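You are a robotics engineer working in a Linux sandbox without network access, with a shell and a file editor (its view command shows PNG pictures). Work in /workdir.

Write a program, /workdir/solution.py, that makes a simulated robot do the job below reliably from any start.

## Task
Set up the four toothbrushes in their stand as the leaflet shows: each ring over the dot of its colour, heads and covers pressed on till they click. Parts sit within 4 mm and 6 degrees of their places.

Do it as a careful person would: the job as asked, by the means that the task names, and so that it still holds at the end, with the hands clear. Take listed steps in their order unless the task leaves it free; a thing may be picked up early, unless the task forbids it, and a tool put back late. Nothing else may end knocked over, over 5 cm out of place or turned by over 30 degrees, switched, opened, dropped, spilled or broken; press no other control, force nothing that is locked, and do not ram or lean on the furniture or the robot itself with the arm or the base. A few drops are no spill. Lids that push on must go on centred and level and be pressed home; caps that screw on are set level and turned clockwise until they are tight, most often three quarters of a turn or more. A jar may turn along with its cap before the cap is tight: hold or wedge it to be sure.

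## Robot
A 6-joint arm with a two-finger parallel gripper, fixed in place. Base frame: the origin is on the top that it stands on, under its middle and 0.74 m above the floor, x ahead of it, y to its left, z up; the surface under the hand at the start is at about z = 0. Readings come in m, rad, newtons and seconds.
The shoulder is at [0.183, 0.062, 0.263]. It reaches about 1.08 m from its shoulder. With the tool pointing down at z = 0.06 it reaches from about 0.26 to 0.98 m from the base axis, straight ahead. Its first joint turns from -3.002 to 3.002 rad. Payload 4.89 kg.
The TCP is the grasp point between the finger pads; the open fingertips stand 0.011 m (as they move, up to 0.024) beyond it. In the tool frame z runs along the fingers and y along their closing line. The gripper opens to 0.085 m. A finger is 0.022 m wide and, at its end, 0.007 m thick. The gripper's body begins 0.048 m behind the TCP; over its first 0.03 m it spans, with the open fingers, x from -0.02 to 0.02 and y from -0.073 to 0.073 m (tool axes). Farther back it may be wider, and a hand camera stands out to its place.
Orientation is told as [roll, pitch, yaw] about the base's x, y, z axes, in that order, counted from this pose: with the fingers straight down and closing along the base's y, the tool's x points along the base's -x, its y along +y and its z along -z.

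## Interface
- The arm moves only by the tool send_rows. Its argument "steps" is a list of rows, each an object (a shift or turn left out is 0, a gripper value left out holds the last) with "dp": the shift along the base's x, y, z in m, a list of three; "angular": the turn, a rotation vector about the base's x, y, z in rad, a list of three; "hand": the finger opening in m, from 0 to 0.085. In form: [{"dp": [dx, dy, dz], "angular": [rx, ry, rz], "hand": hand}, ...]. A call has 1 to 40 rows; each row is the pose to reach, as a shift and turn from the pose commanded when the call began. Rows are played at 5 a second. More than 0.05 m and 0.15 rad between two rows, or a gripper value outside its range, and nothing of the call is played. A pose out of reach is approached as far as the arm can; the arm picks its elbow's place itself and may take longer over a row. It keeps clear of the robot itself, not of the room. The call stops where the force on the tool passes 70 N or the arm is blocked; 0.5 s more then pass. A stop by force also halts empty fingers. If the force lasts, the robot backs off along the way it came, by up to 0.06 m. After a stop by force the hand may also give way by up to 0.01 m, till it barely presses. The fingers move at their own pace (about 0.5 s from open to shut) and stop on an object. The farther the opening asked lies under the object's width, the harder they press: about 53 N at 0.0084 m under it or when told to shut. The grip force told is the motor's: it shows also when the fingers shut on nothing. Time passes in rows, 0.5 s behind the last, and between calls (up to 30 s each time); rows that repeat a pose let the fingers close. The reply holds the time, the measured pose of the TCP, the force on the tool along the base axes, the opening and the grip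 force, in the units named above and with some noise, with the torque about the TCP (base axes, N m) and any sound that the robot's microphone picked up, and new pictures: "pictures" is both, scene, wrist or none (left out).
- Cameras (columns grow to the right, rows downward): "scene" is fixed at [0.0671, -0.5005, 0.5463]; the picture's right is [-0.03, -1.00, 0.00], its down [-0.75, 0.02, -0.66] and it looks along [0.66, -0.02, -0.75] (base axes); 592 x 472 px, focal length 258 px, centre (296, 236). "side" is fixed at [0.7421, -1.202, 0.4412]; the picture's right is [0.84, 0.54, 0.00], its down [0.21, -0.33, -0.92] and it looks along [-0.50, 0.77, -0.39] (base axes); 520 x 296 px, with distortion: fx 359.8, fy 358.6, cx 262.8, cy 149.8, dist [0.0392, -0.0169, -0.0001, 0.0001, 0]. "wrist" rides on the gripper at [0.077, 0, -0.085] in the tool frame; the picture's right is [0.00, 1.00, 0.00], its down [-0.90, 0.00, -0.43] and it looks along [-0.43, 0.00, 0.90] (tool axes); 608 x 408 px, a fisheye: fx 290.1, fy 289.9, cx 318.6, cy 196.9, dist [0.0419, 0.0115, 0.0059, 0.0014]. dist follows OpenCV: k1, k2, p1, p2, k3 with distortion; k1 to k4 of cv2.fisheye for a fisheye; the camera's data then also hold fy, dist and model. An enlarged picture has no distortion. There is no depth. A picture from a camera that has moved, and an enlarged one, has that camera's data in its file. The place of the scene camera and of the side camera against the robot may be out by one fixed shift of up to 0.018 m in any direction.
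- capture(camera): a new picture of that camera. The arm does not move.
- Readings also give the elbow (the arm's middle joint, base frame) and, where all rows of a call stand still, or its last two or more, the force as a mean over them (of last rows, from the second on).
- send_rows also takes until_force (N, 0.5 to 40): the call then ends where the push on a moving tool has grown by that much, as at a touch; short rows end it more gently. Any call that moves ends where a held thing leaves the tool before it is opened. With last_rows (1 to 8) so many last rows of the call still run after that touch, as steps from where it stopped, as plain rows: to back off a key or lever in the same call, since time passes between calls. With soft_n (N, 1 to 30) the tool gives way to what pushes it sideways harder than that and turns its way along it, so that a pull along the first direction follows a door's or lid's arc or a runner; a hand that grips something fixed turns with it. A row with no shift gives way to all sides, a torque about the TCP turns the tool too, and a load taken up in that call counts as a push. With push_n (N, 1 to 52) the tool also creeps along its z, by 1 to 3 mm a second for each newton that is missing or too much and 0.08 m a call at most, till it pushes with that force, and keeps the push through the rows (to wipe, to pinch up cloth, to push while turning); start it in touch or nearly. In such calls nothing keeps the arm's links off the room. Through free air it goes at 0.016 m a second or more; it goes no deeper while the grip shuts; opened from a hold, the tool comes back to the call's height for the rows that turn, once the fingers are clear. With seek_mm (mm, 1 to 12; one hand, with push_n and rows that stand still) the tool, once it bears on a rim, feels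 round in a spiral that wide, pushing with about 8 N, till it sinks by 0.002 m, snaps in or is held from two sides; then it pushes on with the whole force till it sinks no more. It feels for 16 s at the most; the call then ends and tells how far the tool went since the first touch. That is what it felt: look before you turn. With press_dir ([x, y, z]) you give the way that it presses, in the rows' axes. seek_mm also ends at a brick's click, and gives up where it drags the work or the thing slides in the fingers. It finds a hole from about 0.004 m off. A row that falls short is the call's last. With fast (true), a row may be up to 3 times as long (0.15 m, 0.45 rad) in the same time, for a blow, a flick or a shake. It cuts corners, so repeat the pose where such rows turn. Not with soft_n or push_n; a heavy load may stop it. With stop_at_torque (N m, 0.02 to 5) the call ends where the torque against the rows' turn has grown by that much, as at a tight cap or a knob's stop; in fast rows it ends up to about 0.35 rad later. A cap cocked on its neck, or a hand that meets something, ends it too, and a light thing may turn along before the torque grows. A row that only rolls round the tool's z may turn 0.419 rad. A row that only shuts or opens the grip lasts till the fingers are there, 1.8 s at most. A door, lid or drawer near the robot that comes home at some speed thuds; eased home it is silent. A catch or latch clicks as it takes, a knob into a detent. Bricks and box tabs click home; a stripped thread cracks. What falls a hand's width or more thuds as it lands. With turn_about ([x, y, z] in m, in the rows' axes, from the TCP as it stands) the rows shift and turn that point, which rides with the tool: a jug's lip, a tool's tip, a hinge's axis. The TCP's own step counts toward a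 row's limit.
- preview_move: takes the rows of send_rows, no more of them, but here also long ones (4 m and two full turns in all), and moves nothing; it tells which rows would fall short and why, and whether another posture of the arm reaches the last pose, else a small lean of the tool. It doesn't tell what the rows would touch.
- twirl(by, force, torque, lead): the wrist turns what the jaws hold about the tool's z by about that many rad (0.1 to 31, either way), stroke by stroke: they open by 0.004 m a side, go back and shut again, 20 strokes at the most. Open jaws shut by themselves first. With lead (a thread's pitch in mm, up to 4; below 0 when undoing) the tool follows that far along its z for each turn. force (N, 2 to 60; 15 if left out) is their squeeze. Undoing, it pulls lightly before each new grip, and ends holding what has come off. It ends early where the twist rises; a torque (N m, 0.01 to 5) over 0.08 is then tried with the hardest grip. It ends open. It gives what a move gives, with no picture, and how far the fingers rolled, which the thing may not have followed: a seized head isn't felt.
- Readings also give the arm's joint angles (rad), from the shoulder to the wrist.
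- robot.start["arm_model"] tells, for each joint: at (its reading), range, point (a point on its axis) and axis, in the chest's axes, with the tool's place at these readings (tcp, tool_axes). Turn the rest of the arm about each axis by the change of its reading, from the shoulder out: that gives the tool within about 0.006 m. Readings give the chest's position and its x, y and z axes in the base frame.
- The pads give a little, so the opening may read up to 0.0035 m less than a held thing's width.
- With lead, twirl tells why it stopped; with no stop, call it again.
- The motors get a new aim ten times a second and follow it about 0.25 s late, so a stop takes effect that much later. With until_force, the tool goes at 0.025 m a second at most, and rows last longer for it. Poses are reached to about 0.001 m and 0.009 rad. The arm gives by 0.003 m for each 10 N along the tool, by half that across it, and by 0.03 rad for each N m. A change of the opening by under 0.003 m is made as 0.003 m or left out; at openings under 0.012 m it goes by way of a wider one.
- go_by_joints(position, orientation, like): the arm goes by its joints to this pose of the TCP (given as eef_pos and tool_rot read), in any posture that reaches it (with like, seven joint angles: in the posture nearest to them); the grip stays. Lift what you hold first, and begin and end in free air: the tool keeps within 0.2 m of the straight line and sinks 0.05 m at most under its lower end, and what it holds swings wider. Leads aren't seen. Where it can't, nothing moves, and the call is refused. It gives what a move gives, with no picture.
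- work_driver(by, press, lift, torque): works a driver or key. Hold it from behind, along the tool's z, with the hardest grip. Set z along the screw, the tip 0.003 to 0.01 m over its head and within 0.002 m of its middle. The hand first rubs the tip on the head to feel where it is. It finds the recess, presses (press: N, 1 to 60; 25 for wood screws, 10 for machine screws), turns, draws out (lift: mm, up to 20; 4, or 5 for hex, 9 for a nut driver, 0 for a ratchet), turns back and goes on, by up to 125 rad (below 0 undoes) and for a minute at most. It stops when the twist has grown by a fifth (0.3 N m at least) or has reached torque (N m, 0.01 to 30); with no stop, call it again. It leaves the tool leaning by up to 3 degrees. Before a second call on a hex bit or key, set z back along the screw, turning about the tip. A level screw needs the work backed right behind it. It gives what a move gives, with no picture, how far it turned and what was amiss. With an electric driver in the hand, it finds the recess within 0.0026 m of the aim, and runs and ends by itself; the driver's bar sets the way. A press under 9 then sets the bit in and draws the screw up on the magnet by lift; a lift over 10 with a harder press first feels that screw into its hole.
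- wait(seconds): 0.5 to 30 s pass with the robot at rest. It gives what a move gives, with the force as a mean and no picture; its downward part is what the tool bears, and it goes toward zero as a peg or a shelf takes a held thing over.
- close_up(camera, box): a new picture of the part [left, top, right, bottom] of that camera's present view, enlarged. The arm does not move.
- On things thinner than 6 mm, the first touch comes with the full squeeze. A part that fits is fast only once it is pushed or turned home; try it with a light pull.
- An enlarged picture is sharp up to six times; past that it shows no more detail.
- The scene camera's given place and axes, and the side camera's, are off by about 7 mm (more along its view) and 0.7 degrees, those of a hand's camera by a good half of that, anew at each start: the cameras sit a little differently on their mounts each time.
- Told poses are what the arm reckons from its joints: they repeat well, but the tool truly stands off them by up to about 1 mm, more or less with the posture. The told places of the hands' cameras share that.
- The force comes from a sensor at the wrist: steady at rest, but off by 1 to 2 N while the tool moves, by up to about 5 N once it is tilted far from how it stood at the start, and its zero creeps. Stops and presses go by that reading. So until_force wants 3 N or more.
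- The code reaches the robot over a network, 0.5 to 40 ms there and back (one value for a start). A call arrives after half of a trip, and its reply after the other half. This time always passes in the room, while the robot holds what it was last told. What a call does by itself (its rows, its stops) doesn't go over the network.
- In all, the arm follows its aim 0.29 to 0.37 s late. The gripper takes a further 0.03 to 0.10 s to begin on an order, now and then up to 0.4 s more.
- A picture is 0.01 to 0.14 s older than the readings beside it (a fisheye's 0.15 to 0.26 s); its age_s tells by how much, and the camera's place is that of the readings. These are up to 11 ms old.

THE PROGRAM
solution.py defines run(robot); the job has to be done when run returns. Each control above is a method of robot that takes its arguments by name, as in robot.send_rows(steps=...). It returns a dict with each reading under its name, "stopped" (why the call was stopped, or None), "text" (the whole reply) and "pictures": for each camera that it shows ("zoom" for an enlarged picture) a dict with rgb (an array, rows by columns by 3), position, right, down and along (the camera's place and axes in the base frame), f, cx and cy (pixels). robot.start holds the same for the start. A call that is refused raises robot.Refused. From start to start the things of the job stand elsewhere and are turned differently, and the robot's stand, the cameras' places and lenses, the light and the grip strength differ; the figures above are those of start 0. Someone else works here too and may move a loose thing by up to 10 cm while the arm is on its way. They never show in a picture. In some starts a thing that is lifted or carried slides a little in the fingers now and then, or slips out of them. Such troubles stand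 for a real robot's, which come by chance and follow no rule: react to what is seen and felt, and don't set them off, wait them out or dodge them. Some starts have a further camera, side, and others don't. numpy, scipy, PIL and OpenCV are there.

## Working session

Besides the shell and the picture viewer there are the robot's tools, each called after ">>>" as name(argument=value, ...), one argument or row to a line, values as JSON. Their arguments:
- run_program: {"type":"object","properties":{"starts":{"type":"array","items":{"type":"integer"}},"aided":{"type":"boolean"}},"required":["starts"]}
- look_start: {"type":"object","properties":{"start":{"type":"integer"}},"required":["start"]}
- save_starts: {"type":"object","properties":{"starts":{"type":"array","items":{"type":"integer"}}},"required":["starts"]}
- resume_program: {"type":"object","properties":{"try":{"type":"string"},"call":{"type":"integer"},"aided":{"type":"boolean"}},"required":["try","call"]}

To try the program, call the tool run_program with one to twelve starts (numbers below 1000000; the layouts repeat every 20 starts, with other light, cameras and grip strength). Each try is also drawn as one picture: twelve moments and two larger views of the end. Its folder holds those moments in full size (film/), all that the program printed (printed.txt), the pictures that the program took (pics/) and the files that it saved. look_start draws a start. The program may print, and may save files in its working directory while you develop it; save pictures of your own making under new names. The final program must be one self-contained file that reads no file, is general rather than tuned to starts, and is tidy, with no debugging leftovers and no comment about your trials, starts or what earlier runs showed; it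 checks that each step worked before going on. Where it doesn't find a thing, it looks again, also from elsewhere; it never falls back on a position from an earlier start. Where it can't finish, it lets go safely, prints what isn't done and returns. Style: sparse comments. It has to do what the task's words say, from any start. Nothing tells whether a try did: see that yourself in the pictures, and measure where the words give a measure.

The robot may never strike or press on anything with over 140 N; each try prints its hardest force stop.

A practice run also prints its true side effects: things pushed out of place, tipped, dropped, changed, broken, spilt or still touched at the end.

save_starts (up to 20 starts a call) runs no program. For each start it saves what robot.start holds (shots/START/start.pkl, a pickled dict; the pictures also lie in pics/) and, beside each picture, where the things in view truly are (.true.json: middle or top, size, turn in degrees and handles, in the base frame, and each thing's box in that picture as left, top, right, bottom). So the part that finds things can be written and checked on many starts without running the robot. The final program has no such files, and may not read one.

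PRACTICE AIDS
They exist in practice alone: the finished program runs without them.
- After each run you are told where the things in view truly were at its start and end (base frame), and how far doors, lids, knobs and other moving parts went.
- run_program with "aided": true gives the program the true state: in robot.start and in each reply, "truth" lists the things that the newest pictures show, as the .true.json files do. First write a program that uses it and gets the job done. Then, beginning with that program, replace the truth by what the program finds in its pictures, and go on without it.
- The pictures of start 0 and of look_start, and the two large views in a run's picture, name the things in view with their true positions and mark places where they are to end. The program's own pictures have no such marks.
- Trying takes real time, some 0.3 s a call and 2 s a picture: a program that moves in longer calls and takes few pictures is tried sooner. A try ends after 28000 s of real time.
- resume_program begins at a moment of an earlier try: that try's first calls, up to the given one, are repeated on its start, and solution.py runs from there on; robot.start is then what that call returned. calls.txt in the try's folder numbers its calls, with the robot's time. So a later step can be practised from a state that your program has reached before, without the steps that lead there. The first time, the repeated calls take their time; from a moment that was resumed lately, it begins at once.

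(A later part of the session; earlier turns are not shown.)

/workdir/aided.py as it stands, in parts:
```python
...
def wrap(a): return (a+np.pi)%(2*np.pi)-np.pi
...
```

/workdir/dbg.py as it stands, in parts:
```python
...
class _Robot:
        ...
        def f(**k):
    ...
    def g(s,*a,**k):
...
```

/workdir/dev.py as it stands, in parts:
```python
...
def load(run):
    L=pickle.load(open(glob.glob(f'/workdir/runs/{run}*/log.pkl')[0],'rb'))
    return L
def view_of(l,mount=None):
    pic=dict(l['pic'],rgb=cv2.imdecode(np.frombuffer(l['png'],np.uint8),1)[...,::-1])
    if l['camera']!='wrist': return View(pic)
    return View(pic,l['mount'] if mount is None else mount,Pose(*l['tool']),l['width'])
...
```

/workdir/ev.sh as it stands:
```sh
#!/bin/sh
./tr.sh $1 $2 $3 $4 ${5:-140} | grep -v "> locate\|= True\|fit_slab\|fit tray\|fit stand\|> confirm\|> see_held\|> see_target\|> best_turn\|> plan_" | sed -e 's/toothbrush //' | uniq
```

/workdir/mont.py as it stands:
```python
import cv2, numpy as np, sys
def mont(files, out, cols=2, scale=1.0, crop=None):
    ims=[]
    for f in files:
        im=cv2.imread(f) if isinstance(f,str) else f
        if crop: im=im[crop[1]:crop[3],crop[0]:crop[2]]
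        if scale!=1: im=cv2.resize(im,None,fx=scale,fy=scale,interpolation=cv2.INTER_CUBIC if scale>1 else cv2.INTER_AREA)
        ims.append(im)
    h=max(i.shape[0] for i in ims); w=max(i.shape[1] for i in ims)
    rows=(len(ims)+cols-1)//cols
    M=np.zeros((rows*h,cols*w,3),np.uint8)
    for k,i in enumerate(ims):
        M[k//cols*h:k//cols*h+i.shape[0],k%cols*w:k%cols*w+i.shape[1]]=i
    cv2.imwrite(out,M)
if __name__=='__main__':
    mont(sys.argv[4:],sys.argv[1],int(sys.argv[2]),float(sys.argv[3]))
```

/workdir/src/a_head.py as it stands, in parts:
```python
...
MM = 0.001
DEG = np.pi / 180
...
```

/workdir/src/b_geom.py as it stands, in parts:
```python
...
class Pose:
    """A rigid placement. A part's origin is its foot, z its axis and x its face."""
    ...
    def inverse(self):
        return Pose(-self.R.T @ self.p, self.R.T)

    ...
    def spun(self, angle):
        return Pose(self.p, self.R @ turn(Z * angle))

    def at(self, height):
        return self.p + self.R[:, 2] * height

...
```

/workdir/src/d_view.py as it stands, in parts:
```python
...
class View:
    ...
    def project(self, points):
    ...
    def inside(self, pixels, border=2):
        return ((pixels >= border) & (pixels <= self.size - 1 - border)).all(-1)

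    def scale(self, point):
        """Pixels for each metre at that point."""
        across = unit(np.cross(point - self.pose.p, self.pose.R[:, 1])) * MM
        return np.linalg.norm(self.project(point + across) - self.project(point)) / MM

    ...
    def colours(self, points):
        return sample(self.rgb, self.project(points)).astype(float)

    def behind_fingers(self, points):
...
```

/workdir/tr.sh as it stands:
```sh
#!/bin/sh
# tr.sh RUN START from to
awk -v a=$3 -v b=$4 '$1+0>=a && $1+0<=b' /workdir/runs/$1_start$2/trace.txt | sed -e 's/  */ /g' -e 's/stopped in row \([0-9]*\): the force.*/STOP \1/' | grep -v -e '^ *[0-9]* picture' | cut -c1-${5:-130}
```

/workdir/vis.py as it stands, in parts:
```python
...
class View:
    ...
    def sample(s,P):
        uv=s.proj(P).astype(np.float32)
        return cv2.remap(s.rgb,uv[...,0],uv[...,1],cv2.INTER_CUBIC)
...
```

>>> run_program(
  starts=[20,21,22,23,24,25,26,27],
  aided=true,
)

```text
start 20: the program ran to its end; ended at 569 s after 364 calls; force stops 0; side effects: none; picture: runs/026_start20/film.png
truly, at the start (base frame, m): toothbrush stand middle [0.351, -0.481, 0.018], turned -157.0 degrees; toothbrush handle middle [0.247, -0.88, 0.078], turned 90.0 degrees; blue marker ring middle [0.409, -0.815, 0.004], turned 111.0 degrees; toothbrush handle middle [0.247, -0.82, 0.078], turned 90.0 degrees; pink marker ring middle [0.323, -0.88, 0.008], turned 90.0 degrees; toothbrush handle middle [0.247, -0.76, 0.078], turned 90.0 degrees; green marker ring middle [0.323, -0.7, 0.008], turned 90.0 degrees; toothbrush handle middle [0.247, -0.7, 0.078], turned 90.0 degrees; orange marker ring middle [0.347, -0.815, 0.008], turned -17.0 degrees; sonic brush head middle [0.324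, -0.3, 0.037], turned 90.0 degrees; travel cover middle [0.247, -0.3, 0.047], turned 90.0 degrees; sonic brush head middle [0.324, -0.24, 0.037], turned 90.0 degrees; travel cover middle [0.247, -0.24, 0.047], turned 90.0 degrees; sonic brush head middle [0.324, -0.18, 0.037], turned 90.0 degrees; travel cover middle [0.247, -0.18, 0.047], turned 90.0 degrees; sonic brush head middle [0.324, -0.12, 0.037], turned 90.0 degrees
truly, at the end (base frame, m): toothbrush stand middle [0.351, -0.481, 0.018], turned -157.0 degrees; toothbrush handle middle [0.268, -0.515, 0.082], turned -156.0 degrees; blue marker ring middle [0.434, -0.447, 0.13], turned -157.0 degrees; toothbrush handle middle [0.324, -0.493, 0.082], turned -157.0 degrees; pink marker ring middle [0.379, -0.469, 0.13], turned -109.0 degrees; toothbrush handle middle [0.379, -0.47, 0.082], turned -157.0 degrees; green marker ring middle [0.324, -0.492, 0.13], turned -177.0 degrees; toothbrush handle middle [0.434, -0.447, 0.082], turned -158.0 degrees; orange marker ring middle [0.269, -0.515, 0.13], turned 86.0 degrees; sonic brush head middle [0.434, -0.446, 0.168], turned -157.0 degrees; travel cover middle [0.434, -0.447, 0.163], turned -168.0 degrees; sonic brush head middle [0.379, -0.469, 0.168], turned -157.0 degrees; travel cover middle [0.379, -0.47, 0.163], turned -158.0 degrees; sonic brush head middle [0.324, -0.492, 0.168], turned -157.0 degrees; travel cover middle [0.324, -0.493, 0.163], turned -97.0 degrees; sonic brush head middle [0.268, -0.514, 0.168], turned -157.0 degrees
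real 822 s, cpu 30 s, pictures 85

start 21: the program ran to its end; ended at 756 s after 519 calls; force stops 0; side effects: none; picture: runs/026_start21/film.png
truly, at the start (base frame, m): toothbrush stand middle [0.238, -0.542, 0.018], turned 73.0 degrees; toothbrush handle middle [0.197, -0.93, 0.078], turned 90.0 degrees; blue marker ring middle [0.243, -0.785, 0.008], turned -2.0 degrees; toothbrush handle middle [0.197, -0.87, 0.078], turned 90.0 degrees; pink marker ring middle [0.273, -0.93, 0.008], turned 90.0 degrees; toothbrush handle middle [0.197, -0.81, 0.078], turned 90.0 degrees; green marker ring middle [0.273, -0.75, 0.008], turned 90.0 degrees; toothbrush handle middle [0.197, -0.75, 0.078], turned 90.0 degrees; orange marker ring middle [0.339, -0.781, 0.004], turned -108.0 degrees; sonic brush head middle [0.268, -0.352, 0.037], turned 84.0 degrees; travel cover middle [0.191, -0.343, 0.047], turned 84.0 degrees; sonic brush head middle [0.274, -0.292, 0.037], turned 84.0 degrees; travel cover middle [0.198, -0.284, 0.047], turned 84.0 degrees; sonic brush head middle [0.281, -0.232, 0.037], turned 84.0 degrees; travel cover middle [0.205, -0.224, 0.047], turned 84.0 degrees; sonic brush head middle [0.287, -0.173, 0.037], turned 84.0 degrees
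truly, at the end (base frame, m): toothbrush stand middle [0.238, -0.542, 0.018], turned 73.0 degrees; toothbrush handle middle [0.265, -0.456, 0.082], turned 72.0 degrees; blue marker ring middle [0.212, -0.627, 0.13], turned 9.0 degrees; toothbrush handle middle [0.247, -0.513, 0.082], turned 73.0 degrees; pink marker ring middle [0.229, -0.571, 0.13], turned 154.0 degrees; toothbrush handle middle [0.229, -0.571, 0.082], turned 72.0 degrees; green marker ring middle [0.247, -0.513, 0.13], turned 103.0 degrees; toothbrush handle middle [0.212, -0.627, 0.082], turned 89.0 degrees; orange marker ring middle [0.265, -0.456, 0.13], turned -160.0 degrees; sonic brush head middle [0.212, -0.627, 0.168], turned 90.0 degrees; travel cover middle [0.212, -0.627, 0.163], turned 10.0 degrees; sonic brush head middle [0.23, -0.571, 0.168], turned 73.0 degrees; travel cover middle [0.229, -0.571, 0.163], turned 72.0 degrees; sonic brush head middle [0.247, -0.513, 0.168], turned 72.0 degrees; travel cover middle [0.247, -0.513, 0.163], turned 133.0 degrees; sonic brush head middle [0.266, -0.456, 0.168], turned 73.0 degrees
The cover of the blue brush is not done: it does not sit right.
real 1089 s, cpu 45 s, pictures 136

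start 22: the program ran to its end; ended at 776 s after 495 calls; force stops 0; side effects: none; picture: runs/026_start22/film.png
truly, at the start (base frame, m): toothbrush stand middle [0.328, -0.578, 0.018], turned -4.0 degrees; toothbrush handle middle [0.297, -0.88, 0.078], turned 90.0 degrees; blue marker ring middle [0.393, -0.742, 0.008], turned 119.0 degrees; toothbrush handle middle [0.297, -0.82, 0.078], turned 90.0 degrees; pink marker ring middle [0.373, -0.88, 0.008], turned 90.0 degrees; toothbrush handle middle [0.297, -0.76, 0.078], turned 90.0 degrees; green marker ring middle [0.373, -0.7, 0.008], turned 90.0 degrees; toothbrush handle middle [0.297, -0.7, 0.078], turned 90.0 degrees; orange marker ring middle [0.373, -0.82, 0.008], turned 90.0 degrees; sonic brush head middle [0.374, -0.3, 0.037], turned 90.0 degrees; travel cover middle [0.297, -0.3, 0.047], turned 90.0 degrees; sonic brush head middle [0.374, -0.24, 0.037], turned 90.0 degrees; travel cover middle [0.297, -0.24, 0.047], turned 90.0 degrees; sonic brush head middle [0.374, -0.18, 0.037], turned 90.0 degrees; travel cover middle [0.297, -0.18, 0.047], turned 90.0 degrees; sonic brush head middle [0.374, -0.12, 0.037], turned 90.0 degrees
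truly, at the end (base frame, m): toothbrush stand middle [0.328, -0.578, 0.018], turned -4.0 degrees; toothbrush handle middle [0.419, -0.584, 0.082], turned -4.0 degrees; blue marker ring middle [0.238, -0.572, 0.13], turned -6.0 degrees; toothbrush handle middle [0.359, -0.58, 0.082], turned -91.0 degrees; pink marker ring middle [0.298, -0.577, 0.13], turned 16.0 degrees; toothbrush handle middle [0.299, -0.576, 0.082], turned -3.0 degrees; green marker ring middle [0.36, -0.58, 0.13], turned -78.0 degrees; toothbrush handle middle [0.238, -0.572, 0.082], turned -5.0 degrees; orange marker ring middle [0.419, -0.585, 0.13], turned 6.0 degrees; sonic brush head middle [0.238, -0.573, 0.168], turned -4.0 degrees; travel cover middle [0.238, -0.572, 0.163], turned -14.0 degrees; sonic brush head middle [0.299, -0.577, 0.168], turned -5.0 degrees; travel cover middle [0.299, -0.576, 0.163], turned -5.0 degrees; sonic brush head middle [0.359, -0.58, 0.168], turned -90.0 degrees; travel cover middle [0.359, -0.58, 0.163], turned 180.0 degrees; sonic brush head middle [0.418, -0.585, 0.168], turned -4.0 degrees
The cover of the green brush is not done: it does not sit right.
real 1093 s, cpu 41 s, pictures 123

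start 23: the program ran to its end; ended at 789 s after 532 calls; force stops 0; side effects: none; picture: runs/026_start23/film.png
truly, at the start (base frame, m): toothbrush stand middle [0.357, -0.539, 0.018], turned 174.0 degrees; toothbrush handle middle [0.31, -0.85, 0.078], turned 97.0 degrees; blue marker ring middle [0.498, -0.742, 0.004], turned 157.0 degrees; toothbrush handle middle [0.302, -0.79, 0.078], turned 97.0 degrees; pink marker ring middle [0.385, -0.84, 0.008], turned 97.0 degrees; toothbrush handle middle [0.295, -0.731, 0.078], turned 97.0 degrees; green marker ring middle [0.363, -0.662, 0.008], turned 97.0 degrees; toothbrush handle middle [0.288, -0.671, 0.078], turned 97.0 degrees; orange marker ring middle [0.461, -0.805, 0.004], turned 15.0 degrees; sonic brush head middle [0.374, -0.3, 0.037], turned 90.0 degrees; travel cover middle [0.297, -0.3, 0.047], turned 90.0 degrees; sonic brush head middle [0.374, -0.24, 0.037], turned 90.0 degrees; travel cover middle [0.297, -0.24, 0.047], turned 90.0 degrees; sonic brush head middle [0.374, -0.18, 0.037], turned 90.0 degrees; travel cover middle [0.297, -0.18, 0.047], turned 90.0 degrees; sonic brush head middle [0.374, -0.12, 0.037], turned 90.0 degrees
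truly, at the end (base frame, m): toothbrush stand middle [0.357, -0.539, 0.018], turned 174.0 degrees; toothbrush handle middle [0.267, -0.53, 0.082], turned 18.0 degrees; blue marker ring middle [0.447, -0.55, 0.13], turned -154.0 degrees; toothbrush handle middle [0.328, -0.536, 0.082], turned 174.0 degrees; pink marker ring middle [0.387, -0.542, 0.13], turned -87.0 degrees; toothbrush handle middle [0.387, -0.542, 0.082], turned 174.0 degrees; green marker ring middle [0.327, -0.536, 0.13], turned -160.0 degrees; toothbrush handle middle [0.447, -0.549, 0.082], turned 174.0 degrees; orange marker ring middle [0.267, -0.53, 0.13], turned -25.0 degrees; sonic brush head middle [0.447, -0.549, 0.168], turned 171.0 degrees; travel cover middle [0.447, -0.549, 0.163], turned 163.0 degrees; sonic brush head middle [0.387, -0.541, 0.168], turned 174.0 degrees; travel cover middle [0.387, -0.542, 0.163], turned 84.0 degrees; sonic brush head middle [0.328, -0.535, 0.168], turned 174.0 degrees; travel cover middle [0.328, -0.536, 0.163], turned 83.0 degrees; sonic brush head middle [0.267, -0.53, 0.168], turned 17.0 degrees
The cover of the orange brush is not done: it does not sit right.
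real 1160 s, cpu 49 s, pictures 139

start 24: the program ran to its end; ended at 1059 s after 748 calls; force stops 0; side effects: none; picture: runs/026_start24/film.png
truly, at the start (base frame, m): toothbrush stand middle [0.396, -0.557, 0.018], turned 133.0 degrees; toothbrush handle middle [0.297, -0.93, 0.078], turned 90.0 degrees; blue marker ring middle [0.387, -0.869, 0.008], turned 63.0 degrees; toothbrush handle middle [0.297, -0.87, 0.078], turned 90.0 degrees; pink marker ring middle [0.373, -0.93, 0.008], turned 90.0 degrees; toothbrush handle middle [0.297, -0.81, 0.078], turned 90.0 degrees; green marker ring middle [0.373, -0.75, 0.008], turned 90.0 degrees; toothbrush handle middle [0.297, -0.75, 0.078], turned 90.0 degrees; orange marker ring middle [0.432, -0.857, 0.004], turned 3.0 degrees; sonic brush head middle [0.374, -0.35, 0.037], turned 90.0 degrees; travel cover middle [0.297, -0.35, 0.047], turned 90.0 degrees; sonic brush head middle [0.374, -0.29, 0.037], turned 90.0 degrees; travel cover middle [0.297, -0.29, 0.047], turned 90.0 degrees; sonic brush head middle [0.374, -0.23, 0.037], turned 90.0 degrees; travel cover middle [0.297, -0.23, 0.047], turned 90.0 degrees; sonic brush head middle [0.374, -0.17, 0.037], turned 90.0 degrees
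truly, at the end (base frame, m): toothbrush stand middle [0.396, -0.557, 0.018], turned 133.0 degrees; toothbrush handle middle [0.334, -0.492, 0.082], turned 137.0 degrees; blue marker ring middle [0.456, -0.622, 0.13], turned 113.0 degrees; toothbrush handle middle [0.375, -0.534, 0.082], turned 120.0 degrees; pink marker ring middle [0.416, -0.578, 0.13], turned -162.0 degrees; toothbrush handle middle [0.416, -0.578, 0.082], turned 117.0 degrees; green marker ring middle [0.375, -0.534, 0.13], turned 148.0 degrees; toothbrush handle middle [0.457, -0.622, 0.082], turned 108.0 degrees; orange marker ring middle [0.334, -0.492, 0.13], turned 8.0 degrees; sonic brush head middle [0.457, -0.622, 0.168], turned 108.0 degrees; travel cover middle [0.457, -0.622, 0.163], turned 31.0 degrees; sonic brush head middle [0.416, -0.578, 0.168], turned 117.0 degrees; travel cover middle [0.416, -0.578, 0.163], turned 31.0 degrees; sonic brush head middle [0.376, -0.534, 0.168], turned 120.0 degrees; travel cover middle [0.375, -0.534, 0.163], turned 30.0 degrees; sonic brush head middle [0.335, -0.492, 0.168], turned 135.0 degrees
The cover of the blue brush is not done: it does not sit right.
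The cover of the pink brush is not done: it does not sit right.
The cover of the green brush is not done: it does not sit right.
real 1484 s, cpu 67 s, pictures 212

start 25: the program ran to its end; ended at 665 s after 440 calls; force stops 0; side effects: none; picture: runs/026_start25/film.png
truly, at the start (base frame, m): toothbrush stand middle [0.42, -0.538, 0.018], turned 67.0 degrees; toothbrush handle middle [0.293, -0.918, 0.078], turned 90.0 degrees; blue marker ring middle [0.448, -0.861, 0.004], turned -123.0 degrees; toothbrush handle middle [0.294, -0.858, 0.078], turned 90.0 degrees; pink marker ring middle [0.369, -0.918, 0.008], turned 90.0 degrees; toothbrush handle middle [0.294, -0.798, 0.078], turned 90.0 degrees; green marker ring middle [0.37, -0.738, 0.008], turned 90.0 degrees; toothbrush handle middle [0.294, -0.738, 0.078], turned 90.0 degrees; orange marker ring middle [0.448, -0.756, 0.004], turned -2.0 degrees; sonic brush head middle [0.374, -0.35, 0.037], turned 90.0 degrees; travel cover middle [0.297, -0.35, 0.047], turned 90.0 degrees; sonic brush head middle [0.374, -0.29, 0.037], turned 90.0 degrees; travel cover middle [0.297, -0.29, 0.047], turned 90.0 degrees; sonic brush head middle [0.374, -0.23, 0.037], turned 90.0 degrees; travel cover middle [0.297, -0.23, 0.047], turned 90.0 degrees; sonic brush head middle [0.374, -0.17, 0.037], turned 90.0 degrees
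truly, at the end (base frame, m): toothbrush stand middle [0.42, -0.538, 0.018], turned 67.0 degrees; toothbrush handle middle [0.455, -0.455, 0.082], turned 67.0 degrees; blue marker ring middle [0.385, -0.621, 0.13], turned -93.0 degrees; toothbrush handle middle [0.431, -0.511, 0.082], turned 67.0 degrees; pink marker ring middle [0.408, -0.567, 0.13], turned 67.0 degrees; toothbrush handle middle [0.408, -0.567, 0.082], turned 67.0 degrees; green marker ring middle [0.431, -0.511, 0.13], turned 34.0 degrees; toothbrush handle middle [0.385, -0.621, 0.082], turned 69.0 degrees; orange marker ring middle [0.455, -0.455, 0.13], turned -54.0 degrees; sonic brush head middle [0.386, -0.621, 0.168], turned 69.0 degrees; travel cover middle [0.385, -0.621, 0.163], turned -12.0 degrees; sonic brush head middle [0.409, -0.567, 0.168], turned 67.0 degrees; travel cover middle [0.408, -0.567, 0.163], turned 67.0 degrees; sonic brush head middle [0.432, -0.511, 0.168], turned 66.0 degrees; travel cover middle [0.431, -0.511, 0.163], turned 66.0 degrees; sonic brush head middle [0.456, -0.455, 0.168], turned 65.0 degrees
real 929 s, cpu 36 s, pictures 110

start 26: the program ran to its end; ended at 771 s after 544 calls; force stops 0; side effects: none; picture: runs/026_start26/film.png
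truly, at the start (base frame, m): toothbrush stand middle [0.323, -0.565, 0.018], turned 133.0 degrees; toothbrush handle middle [0.297, -0.93, 0.078], turned 90.0 degrees; blue marker ring middle [0.355, -0.801, 0.008], turned 137.0 degrees; toothbrush handle middle [0.297, -0.87, 0.078], turned 90.0 degrees; pink marker ring middle [0.373, -0.93, 0.008], turned 90.0 degrees; toothbrush handle middle [0.297, -0.81, 0.078], turned 90.0 degrees; green marker ring middle [0.373, -0.75, 0.008], turned 90.0 degrees; toothbrush handle middle [0.297, -0.75, 0.078], turned 90.0 degrees; orange marker ring middle [0.451, -0.833, 0.004], turned -3.0 degrees; sonic brush head middle [0.374, -0.35, 0.037], turned 90.0 degrees; travel cover middle [0.297, -0.35, 0.047], turned 90.0 degrees; sonic brush head middle [0.374, -0.29, 0.037], turned 90.0 degrees; travel cover middle [0.297, -0.29, 0.047], turned 90.0 degrees; sonic brush head middle [0.374, -0.23, 0.037], turned 90.0 degrees; travel cover middle [0.297, -0.23, 0.047], turned 90.0 degrees; sonic brush head middle [0.374, -0.17, 0.037], turned 90.0 degrees
truly, at the end (base frame, m): toothbrush stand middle [0.323, -0.565, 0.018], turned 133.0 degrees; toothbrush handle middle [0.261, -0.499, 0.082], turned 136.0 degrees; blue marker ring middle [0.384, -0.63, 0.13], turned -165.0 degrees; toothbrush handle middle [0.302, -0.543, 0.082], turned 135.0 degrees; pink marker ring middle [0.342, -0.587, 0.13], turned -149.0 degrees; toothbrush handle middle [0.343, -0.587, 0.082], turned 132.0 degrees; green marker ring middle [0.302, -0.544, 0.13], turned 174.0 degrees; toothbrush handle middle [0.384, -0.63, 0.082], turned 106.0 degrees; orange marker ring middle [0.261, -0.499, 0.13], turned 90.0 degrees; sonic brush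 head middle [0.384, -0.63, 0.168], turned 106.0 degrees; travel cover middle [0.384, -0.63, 0.163], turned 26.0 degrees; sonic brush head middle [0.343, -0.587, 0.168], turned 133.0 degrees; travel cover middle [0.343, -0.587, 0.163], turned 126.0 degrees; sonic brush head middle [0.302, -0.543, 0.168], turned 135.0 degrees; travel cover middle [0.302, -0.543, 0.163], turned 135.0 degrees; sonic brush head middle [0.261, -0.498, 0.168], turned 134.0 degrees
The cover of the blue brush is not done: it does not sit right.
real 1137 s, cpu 48 s, pictures 147

start 27: the program ran to its end; ended at 752 s after 508 calls; force stops 0; side effects: none; picture: runs/026_start27/film.png
truly, at the start (base frame, m): toothbrush stand middle [0.356, -0.527, 0.018], turned 50.0 degrees; toothbrush handle middle [0.297, -0.93, 0.078], turned 90.0 degrees; blue marker ring middle [0.354, -0.869, 0.008], turned -48.0 degrees; toothbrush handle middle [0.297, -0.87, 0.078], turned 90.0 degrees; pink marker ring middle [0.373, -0.93, 0.008], turned 90.0 degrees; toothbrush handle middle [0.297, -0.81, 0.078], turned 90.0 degrees; green marker ring middle [0.373, -0.75, 0.008], turned 90.0 degrees; toothbrush handle middle [0.297, -0.75, 0.078], turned 90.0 degrees; orange marker ring middle [0.445, -0.79, 0.004], turned -145.0 degrees; sonic brush head middle [0.374, -0.35, 0.037], turned 90.0 degrees; travel cover middle [0.297, -0.35, 0.047], turned 90.0 degrees; sonic brush head middle [0.374, -0.29, 0.037], turned 90.0 degrees; travel cover middle [0.297, -0.29, 0.047], turned 90.0 degrees; sonic brush head middle [0.374, -0.23, 0.037], turned 90.0 degrees; travel cover middle [0.297, -0.23, 0.047], turned 90.0 degrees; sonic brush head middle [0.374, -0.17, 0.037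], turned 90.0 degrees
truly, at the end (base frame, m): toothbrush stand middle [0.356, -0.527, 0.018], turned 50.0 degrees; toothbrush handle middle [0.414, -0.459, 0.082], turned 51.0 degrees; blue marker ring middle [0.298, -0.597, 0.13], turned -99.0 degrees; toothbrush handle middle [0.375, -0.505, 0.082], turned 52.0 degrees; pink marker ring middle [0.337, -0.55, 0.13], turned 87.0 degrees; toothbrush handle middle [0.336, -0.55, 0.082], turned 49.0 degrees; green marker ring middle [0.375, -0.505, 0.13], turned 48.0 degrees; toothbrush handle middle [0.298, -0.596, 0.082], turned 49.0 degrees; orange marker ring middle [0.414, -0.458, 0.13], turned 135.0 degrees; sonic brush head middle [0.299, -0.597, 0.168], turned 49.0 degrees; travel cover middle [0.298, -0.596, 0.163], turned 39.0 degrees; sonic brush head middle [0.337, -0.551, 0.168], turned 49.0 degrees; travel cover middle [0.336, -0.55, 0.163], turned 50.0 degrees; sonic brush head middle [0.376, -0.505, 0.168], turned 51.0 degrees; travel cover middle [0.375, -0.505, 0.163], turned -39.0 degrees; sonic brush head middle [0.415, -0.459, 0.168], turned 51.0 degrees
The cover of the green brush is not done: it does not sit right.
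real 1059 s, cpu 46 s, pictures 129
```

```bash
cd /workdir; python3 summ.py 026 | cut -c1-110; grep -n "install\|twist" runs/026_start22/trace.txt | sed -e 's/  */ /g' | cut -c1-70 | awk '{printf "%s; ", $0} END {print ""}' | cut -c1-2500
```

```text
== 026_start20

== 026_start21
   cover 0: fit_on×12 twist×11
   cover 3: fit_on×7 twist×6
== 026_start22
85 [handle 3] slid 0.0060
   handle 3: fit_on×2
   cover 2: fit_on×12 twist×11
== 026_start23
138 [greenring 2] Trouble('it is not where it was')
295 [head 3] slid 0.0031
   handle 0: fit_on×2
   handle 1: fit_on×2
   greenring 2: fit_on×2 review×1
   head 0: fit_on×2
   cover 3: fit_on×12 twist×11
== 026_start24
128 [greenring 2] Trouble('it is not where it was')
   greenring 2: fit_on×2 review×1
   head 0: fit_on×2
   head 1: fit_on×2
   head 3: fit_on×3 twist×2
   cover 0: fit_on×12 twist×11
   cover 1: fit_on×12 twist×11
   cover 2: fit_on×12 twist×11
   cover 3: fit_on×3 twist×2
== 026_start25
   cover 0: fit_on×6 twist×5
   cover 3: fit_on×3 twist×2
== 026_start26
   handle 2: fit_on×2
   cover 0: fit_on×12 twist×11
   cover 2: fit_on×2
   cover 3: fit_on×7 twist×6
== 026_start27
81 [handle 3] slid 0.0039
   cover 2: fit_on×12 twist×11
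   cover 3: fit_on×4 twist×3
71: 23 > install handle 0; 121: 40 > install handle 1; 161: 53 > twist 0.0198; 172: 57 > install handle 2; 221: 73 > install handle 3; 317:103 > install bluering 0; 369:123 > install pinkring 1; 418:140 > install greenring 2; 467:157 > install orangering 3; 517:175 > install handle 0; 518:175 > install handle 1; 519:175 > install handle 2; 520:175 > install handle 3; 521:175 > install head 0; 583:199 > install head 1; 648:226 > install head 2; 713:253 > install head 3; 775:277 > install cover 0; 832:301 > install cover 1; 885:321 > install cover 2; 956:351 > twist 0.0648; 985:361 > twist 0.0646; 1014:371 > twist 0.0649; 1043:381 > twist 0.0652; 1072:391 > twist 0.0654; 1088:396 > install cover 3; 1171:433 > install cover 0; 1172:433 > install cover 1; 1173:433 > install cover 2; 1188:438 > twist -0.3002; 1217:448 > twist -0.3001; 1246:458 > twist -0.3011; 1275:468 > twist -0.3030; 1304:478 > twist -0.3039; 1333:488 > twist -0.3050; 1349:493 > install cover 3; 
```

```bash
cd /workdir; ./ev.sh 026 22 338 375 150; echo ...; ./ev.sh 026 22 420 452 150
```

```text
338 . 2 rows [ 359.4 -580.1 199.9] F [-0.4 -0.1 0.4] w 25.6 
339 . 2 rows [ 359.5 -580.7 197.3] F [0.2 0.3 3.7] w 25.6 
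340 . 2 rows [ 359.7 -581.1 197.1] F [-0.5 0.7 10.6] w 25.6 
341 . 2 rows [ 359.8 -581.3 196.4] F [-0.4 1.1 17.4] w 25.6 snap 
342 . 2 rows [ 359.3 -580.3 196.3] F [ 0.4 -0.4 0.1] w 25.6 
342 > release
343 . 3 rows [ 359.1 -580.1 195.9] F [0.1 0.2 0.5] w 40.5 
344 . 4 rows [ 359.3 -580.2 243.7] F [-0.1 0.3 -0.3] w 40.5 
344 > check_handle 2
345 fit handle [ 358.3 -579.7 7.6] yaw -94.8 tilt 0.0 share 0.77 | err [ 0.3 -0.7 -0.9] yaw 0.2 (tilt 0)
346 fit cover [ 358.2 -579.9 120.6] yaw 176.7 tilt 0.0 share 0.63 | err [ 0.2 -0.9 0.6] yaw 0.7 (tilt 0)
346 > fit_on cover 2
346 > pick cover
346 = grip [ 0. 0. 76.] [180. 0. 0.]
347 . 9 rows [ 357.9 -580.1 244.1] F [ 0.1 0.9 -0.2] w 40.5 
348 fit cover [ 358.3 -579.8 120.8] yaw 176.7 tilt 0.0 share 0.62 | err [ 0.3 -0.9 0.8] yaw 0.7 (tilt 0)
348 > grasp cover
349 . 1 rows [ 358.5 -579. 245.1] F [0.1 0.8 0. ] w 40.5 
350 . 11 rows [ 358.3 -579.9 196.7] F [0.5 0.4 0.3] w 40.5 
351 . 3 rows [ 358.5 -580.1 197.1] F [0. 0.3 0.4] w 26.0 
351 > twist 0.0648
352 . 2 rows [ 358.6 -580.5 197.2] F [ 0.6 -0.2 0.2] w 26.0 
352 > release
353 . 3 rows [ 358.5 -580.3 197. ] F [0.3 0.3 0.4] w 40.7 
354 . 4 rows [ 358.5 -580. 244.9] F [ 0.1 0.3 -0.3] w 40.7 
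354 > check_handle 2
355 fit handle [ 357.3 -579.7 7.6] yaw -97.8 tilt 0.0 share 0.66 | err [ 0.4 -0.8 -0.9] yaw -6.8 (tilt 0)
356 fit cover [ 357.5 -579.9 120.4] yaw -179.9 tilt 0.0 share 0.62 | err [ 0.5 -0.9 0.4] yaw 1.1 (tilt 0)
356 > fit_on cover 2
356 > pick cover
356 = grip [ 0. 0. 76.] [180. 0. 0.]
357 . 1 rows [ 356.8 -579.9 244.6] F [0.2 0.4 0.1] w 40.7 
358 fit cover [ 357.3 -579.9 120.4] yaw -179.9 tilt 0.0 share 0.63 | err [ 0.4 -0.9 0.4] yaw 1.1 (tilt 0)
358 > grasp cover
359 . 1 rows [ 358.2 -579.9 244.7] F [-0.2 0.5 0.1] w 40.7 
360 . 11 rows [ 356.9 -579.5 195.8] F [-0.3 0.3 0.3] w 40.7 
361 . 3 rows [ 356.9 -579.8 196.1] F [-0.1 0.3 0.7] w 26.0 
361 > twist 0.0646
362 . 2 rows [ 356.9 -579.8 196.1] F [0.6 0.4 0.8] w 26.0 
362 > release
363 . 3 rows [ 356.9 -579.8 196. ] F [0.1 0.5 0.5] w 39.6 
364 . 4 rows [ 357. -579.8 244.2] F [ 0. 0.7 -0.6] w 39.6 
364 > check_handle 2
365 fit handle [ 357.3 -579.8 7.6] yaw -97.8 tilt 0.0 share 0.63 | err [-0.7 0.1 -0.9] yaw -9.8 (tilt 0)
366 fit cover [ 357.4 -579.9 120.5] yaw -176.4 tilt 0.0 share 0.63 | err [-0.6 0.1 0.5] yaw 1.6 (tilt 0)
366 > fit_on cover 2
366 > pick cover
366 = grip [ 0. 0. 76.] [180. 0. 0.]
367 . 1 rows [ 357. -579.8 244.2] F [ 0. 0.4 -0.5] w 39.6 
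368 fit cover [ 357.3 -579.9 120.4] yaw -176.4 tilt 0.0 share 0.63 | err [-0.7 0.1 0.4] yaw 1.6 (tilt 0)
368 > grasp cover
369 . 1 rows [ 357.7 -580.9 245.3] F [-0.3 0.7 -0.4] w 39.6 
370 . 11 rows [ 357.3 -579. 196.2] F [ 0.2 -0.1 0.8] w 39.6 
371 . 3 rows [ 357.3 -579.1 196.5] F [0.4 0. 1.3] w 26.0 
371 > twist 0.0649
372 . 2 rows [ 357.4 -579.1 196.5] F [0.5 0.6 0.5] w 26.0 
372 > release
373 . 3 rows [ 357.4 -579.1 196.4] F [-0.1 0.3 0.4] w 39.6 
374 . 4 rows [ 357.4 -578.9 244.2] F [-0.2 0.8 -0.6] w 39.6 
374 > check_handle 2
375 fit handle [ 358.1 -579.4 7.6] yaw -97.8 tilt 0.0 share 0.67 | err [ 0.1 -0.3 -0.9] yaw -13.8 (tilt 0)
...
420 . 2 rows [ 417.4 -587.8 197.9] F [-0.3 -0.4 0.4] w 25.2 
420 > release
421 . 3 rows [ 417.7 -587.5 197.7] F [ 0. -0.1 -0.2] w 39.6 
422 . 4 rows [ 417.4 -587.2 245.7] F [ 0.2 0.5 -1. ] w 39.6 
422 > check_handle 3
423 fit handle [ 418.4 -584.7 7.6] yaw -94.0 tilt 0.0 share 0.70 | err [-0.6 -0.6 -0.9] yaw 0.0 (tilt 0)
424 fit cover [ 418.6 -584.7 120.6] yaw -73.7 tilt 0.0 share 0.57 | err [60.6 -4.6 0.6] yaw 93.3 (tilt 0)
424 > check_handle 0 1.5057
425 . 8 rows [ 246.4 -578.6 207.4] F [-0.3 0.4 -0.2] w 85.3 
426 fit handle [ 238.1 -572.8 7.6] yaw -90.8 tilt 0.1 share 0.74 | err [ 0.2 -0.7 -0.9] yaw 4.2 (tilt 0)
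426 > check_handle 1 1.5057
427 . 20 rows [ 271.6 -593.9 233.4] F [-0.3 0.7 0.1] w 85.3 
428 . 22 rows [ 295.6 -609.3 252.9] F [-0.2 0.1 0. ] w 85.3 
429 fit handle [ 298.5 -576.4 7.6] yaw -90.8 tilt 0.1 share 0.69 | err [-0.5 -0.4 -0.9] yaw 2.2 (tilt 0)
429 > check_handle 2 1.5057
430 . 5 rows [ 355.9 -611.9 252.5] F [-0.5 0.2 0. ] w 85.3 
431 fit handle [ 357.6 -579.8 7.6] yaw -97.9 tilt 0.0 share 0.70 | err [-0.3 0.1 -0.9] yaw -20.9 (tilt 0)
431 > check_handle 3 1.5057
432 . 5 rows [ 416.2 -616.8 251.4] F [-0.3 0.4 -0.5] w 85.3 
433 fit handle [ 418.5 -584.8 7.6] yaw -92.0 tilt 0.0 share 0.66 | err [-0.5 -0.8 -0.9] yaw 2.0 (tilt 0)
433 > install cover 0
433 > install cover 1
433 > install cover 2
433 > fit_on cover 2
433 > pick cover
433 = grip [ 0. 0. 76.] [180. 0. 0.]
434 . 14 rows [ 357.8 -580.3 244.3] F [0.5 0.3 0.7] w 40.7 
435 fit cover [ 357.8 -580.1 120.9] yaw -165.4 tilt 0.0 share 0.66 | err [-0.2 -0.1 0.9] yaw 1.6 (tilt 0)
435 > grasp cover
436 . 1 rows [ 357.5 -580.3 245.6] F [0. 0.2 0.2] w 40.7 
437 . 11 rows [ 358.5 -580.1 197.1] F [-0.6 0.3 0.8] w 40.7 
438 . 3 rows [ 358.5 -580. 197.3] F [-0.6 0.6 1.2] w 26.0 
438 > twist -0.3002
439 . 5 rows [ 358.4 -580.1 197.2] F [-0.1 0.6 0.3] w 26.0 
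439 > release
440 . 3 rows [ 358.4 -580.1 197.2] F [-0.3 0.4 0.2] w 39.6 
441 . 4 rows [ 357.9 -579.5 245.1] F [0.3 0.4 0. ] w 39.6 
441 > check_handle 2
442 fit handle [ 357.9 -580.2 7.6] yaw -76.9 tilt 0.0 share 0.70 | err [-0.1 -0.2 -0.9] yaw 17.1 (tilt 0)
443 fit cover [ 357.8 -580.1 120.7] yaw 177.7 tilt 0.0 share 0.61 | err [-0.2 -0.2 0.7] yaw 0.7 (tilt 0)
443 > fit_on cover 2
443 > pick cover
443 = grip [ 0. 0. 76.] [180. 0. 0.]
444 . 1 rows [ 358. -581.2 244.1] F [0. 0.9 0.2] w 39.6 
445 fit cover [ 357.7 -580.4 120.6] yaw 177.7 tilt 0.1 share 0.63 | err [-0.4 -0.4 0.6] yaw 0.7 (tilt 0)
445 > grasp cover
446 . 1 rows [ 357.7 -579.7 244.9] F [ 0. 0.6 -0.3] w 39.6 
447 . 11 rows [ 357.3 -580.2 196.8] F [0.1 0.1 0.4] w 39.6 
448 . 3 rows [ 357.3 -580.2 197. ] F [-0.2 0.2 0.9] w 26.0 
448 > twist -0.3001
449 . 5 rows [ 357.3 -580.2 197. ] F [0.2 0.5 0.6] w 26.0 
449 > release
450 . 3 rows [ 357.2 -580.2 197. ] F [0. 0.1 0.5] w 39.6 
451 . 4 rows [ 357.8 -580.3 245.1] F [ 0.6 0.2 -0.3] w 39.6 
451 > check_handle 2
452 fit handle [ 357.7 -580.7 7.6] yaw -76.8 tilt 0.1 share 0.72 | err [-0.3 -0.6 -0.9] yaw 34.2 (tilt 0)
```

```bash
cd /workdir; cat > bt.py <<'E'
# collects button patches from logs: unrolled surface of each fitted handle, with the true yaw
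from dev import *
import sys
D=[]
angles=np.arange(-180,180)*DEG; out=np.c_[np.cos(angles),np.sin(angles),0*angles]; zs=np.arange(84,111,0.5)
for d in sorted(glob.glob('/workdir/runs/02[1236]_start*')):
    L=pickle.load(open(d+'/log.pkl','rb'))
    for i,l in enumerate(L):
        F=[f for f in l['fits'] if f[0]=='handle' and f[3]>0.34]
        if not F or not l['truth'] or l['camera']!='wrist': continue
        if l['held'] and l['held'][0]!='handle': continue
        _,p,R,q=max(F,key=lambda f:f[3]); pose=Pose(p,R)
        if pose.tilt>0.3: continue
        T=[t for t in l['truth'] if 'handle' in t['name']]
        if not T: continue
        t=min(T,key=lambda t:np.linalg.norm(t['centre']-pose.at(0.0735)))
        if np.linalg.norm(t['centre']-pose.at(0.0735))>0.004: continue
        pose=pose.spun(wrap((t['yaw']-90)*DEG-pose.yaw))
        v=view_of(l); pts=pose((13.3*out[:,None]+zs[:,None]*Z)*MM)
        eye=pose.inverse()(v.pose.p)
        D.append(dict(run=d.split('/')[-1],i=i,rgb=v.colours(pts).astype(np.uint8),hid=v.behind_fingers(pts)|~v.inside(v.project(pts)),eye=eye,held=bool(l['held']),scale=v.scale(pose.at(0.1))))
pickle.dump(D,open('/tmp/bt.pkl','wb')); print(len(D))
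E
python3 bt.py; cat > bt2.py <<'E'
from dev import *
D=pickle.load(open('/tmp/bt.pkl','rb')); rng=np.random.default_rng(0); ims=[]
for k in rng.choice(len(D),48,replace=False):
    d=D[k]; im=d['rgb'].copy(); im[d['hid']]=(im[d['hid']]*0.5+np.array([120,0,0])).astype(np.uint8)
    im=np.ascontiguousarray(im.transpose(1,0,2)[::-1,90:270,::-1]); im=cv2.resize(im,(240,150))
    cv2.putText(im,'%d az%d el%d'%(k,np.arctan2(*d['eye'][1::-1])/DEG,np.arctan2(d['eye'][2]-.0975,np.hypot(*d['eye'][:2])-.013)/DEG),(2,12),0,0.45,(0,255,0),1); ims.append(im)
mont(ims,'v/a.png',6)
E
python3 bt2.py
```

```text
970
```

View /workdir/v/a.png

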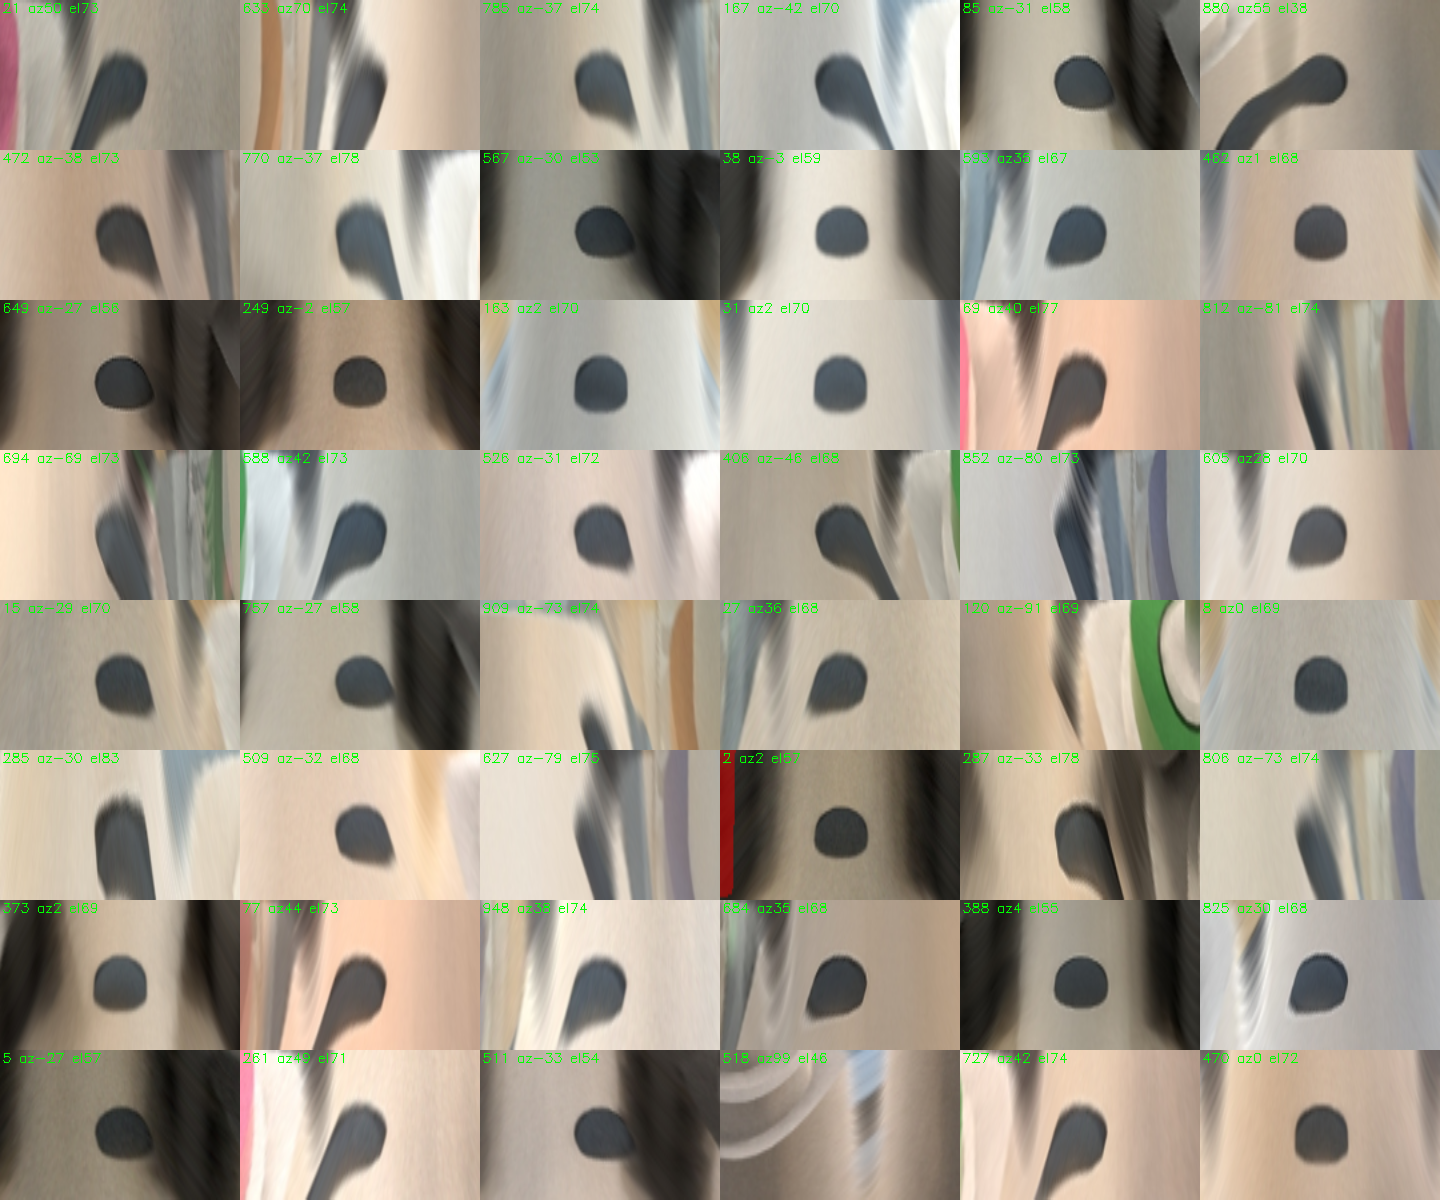

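```bash
cd /workdir; cat > bt3.py <<'E'
from dev import *
D=pickle.load(open('/tmp/bt.pkl','rb'))
ang=np.arange(-180,180)
def pts(r,dz,phi):
    a=ang[:,None,None]+r*np.cos(phi)/13.3/DEG+0*dz[:,None]; z=97.5+dz[:,None]+r*np.sin(phi)+0*a
    return np.stack([(z-84)*2,(a+180)%360],-1)
def est(d,ri,ro,lo,dz,q):
    L=d['rgb'].astype(np.float32).sum(-1)+10; phi=np.linspace(lo,180-lo,13)*DEG
    I=np.mean([sample(L,pts(r,dz,phi)) for r in ri],0); O=np.mean([sample(L,pts(r,dz,phi)) for r in ro],0)
    c=(O-I)/(O+I+1e-6)
    az=np.arctan2(*d['eye'][1::-1]); seen=np.cos(ang*DEG-az)>0.5
    s=c.mean(-1)*seen[:,None]; a,b=np.unravel_index(s.argmax(),s.shape)
    return ang[a],s[a,b],np.quantile(c[a,b],q)
def old(d):
    L=d['rgb'].astype(np.float32).sum(-1)+10; light=L[:,[11,25,27,29,43]]
    dark=1-light[:,1:4].mean(1)/light[:,::4].mean(1); az=np.arctan2(*d['eye'][1::-1]); seen=(np.cos(ang*DEG-az)>0.42)&~d['hid'][:,[11,25,27,29,43]].any(1)
    B=np.clip((19.5-np.abs((ang[:,None]-ang+180)%360-180))/3+0.5,0,1)[:,seen]; g=B@dark[seen]/np.sqrt((B**2).sum(1)+1e-9); return ang[g.argmax()],g.max(),g.max()
az=np.array([abs(np.arctan2(*d['eye'][1::-1]))/DEG for d in D]); el=np.array([np.arctan2(d['eye'][2]-.0975,np.hypot(*d['eye'][:2])-.013)/DEG for d in D])
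def rep(name,R,ths):
    R=np.array(R); e=np.abs(R[:,0])
    for th in ths:
        ok=R[:,2]>th; print(name,th,'found %d  az<45: %d/%d  rms %.2f  >2.5:%d >4:%d >10:%d'%(ok.sum(),(ok&(az<45)).sum(),(az<45).sum(),np.sqrt((e[ok&(e<10)]**2).mean()),(ok&(e>2.5)).sum(),(ok&(e>4)).sum(),(ok&(e>10)).sum()))
    return R
if __name__=='__main__':
  rep('old',[old(d) for d in D],[1.1])
  for ri,ro,lo,dz in (((3.5,4),(5,5.5),0,2),((3,3.6,4.2),(4.8,5.4,6),0,2),((3,3.6,4.2),(4.8,5.4,6),15,3),((2,3,4),(5,6,7),0,2),((3,3.6,4.2),(4.8,5.4,6),-15,2)):
    R=rep(str((ri,ro,lo,dz)),[est(d,ri,ro,lo,np.arange(-dz,dz+.1,.5),0.15) for d in D],[0.04,0.08,0.12])
E
python3 bt3.py
```

```text
old 1.1 found 870  az<45: 738/741  rms 0.87  >2.5:5 >4:5 >10:5
((3.5, 4), (5, 5.5), 0, 2) 0.04 found 816  az<45: 715/741  rms 0.75  >2.5:9 >4:7 >10:3
((3.5, 4), (5, 5.5), 0, 2) 0.08 found 799  az<45: 706/741  rms 0.66  >2.5:3 >4:1 >10:0
((3.5, 4), (5, 5.5), 0, 2) 0.12 found 783  az<45: 691/741  rms 0.63  >2.5:2 >4:0 >10:0
((3, 3.6, 4.2), (4.8, 5.4, 6), 0, 2) 0.04 found 810  az<45: 706/741  rms 0.77  >2.5:12 >4:10 >10:4
((3, 3.6, 4.2), (4.8, 5.4, 6), 0, 2) 0.08 found 795  az<45: 696/741  rms 0.74  >2.5:9 >4:7 >10:2
((3, 3.6, 4.2), (4.8, 5.4, 6), 0, 2) 0.12 found 774  az<45: 682/741  rms 0.61  >2.5:3 >4:1 >10:0
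((3, 3.6, 4.2), (4.8, 5.4, 6), 15, 3) 0.04 found 833  az<45: 729/741  rms 0.78  >2.5:15 >4:11 >10:5
((3, 3.6, 4.2), (4.8, 5.4, 6), 15, 3) 0.08 found 818  az<45: 720/741  rms 0.75  >2.5:9 >4:6 >10:1
((3, 3.6, 4.2), (4.8, 5.4, 6), 15, 3) 0.12 found 803  az<45: 709/741  rms 0.68  >2.5:5 >4:3 >10:0
((2, 3, 4), (5, 6, 7), 0, 2) 0.04 found 804  az<45: 688/741  rms 0.89  >2.5:36 >4:33 >10:21
((2, 3, 4), (5, 6, 7), 0, 2) 0.08 found 786  az<45: 682/741  rms 0.89  >2.5:24 >4:21 >10:12
((2, 3, 4), (5, 6, 7), 0, 2) 0.12 found 774  az<45: 675/741  rms 0.88  >2.5:17 >4:15 >10:6
((3, 3.6, 4.2), (4.8, 5.4, 6), -15, 2) 0.04 found 792  az<45: 687/741  rms 0.78  >2.5:15 >4:11 >10:5
((3, 3.6, 4.2), (4.8, 5.4, 6), -15, 2) 0.08 found 780  az<45: 683/741  rms 0.69  >2.5:9 >4:5 >10:2
((3, 3.6, 4.2), (4.8, 5.4, 6), -15, 2) 0.12 found 767  az<45: 675/741  rms 0.62  >2.5:6 >4:2 >10:1
```

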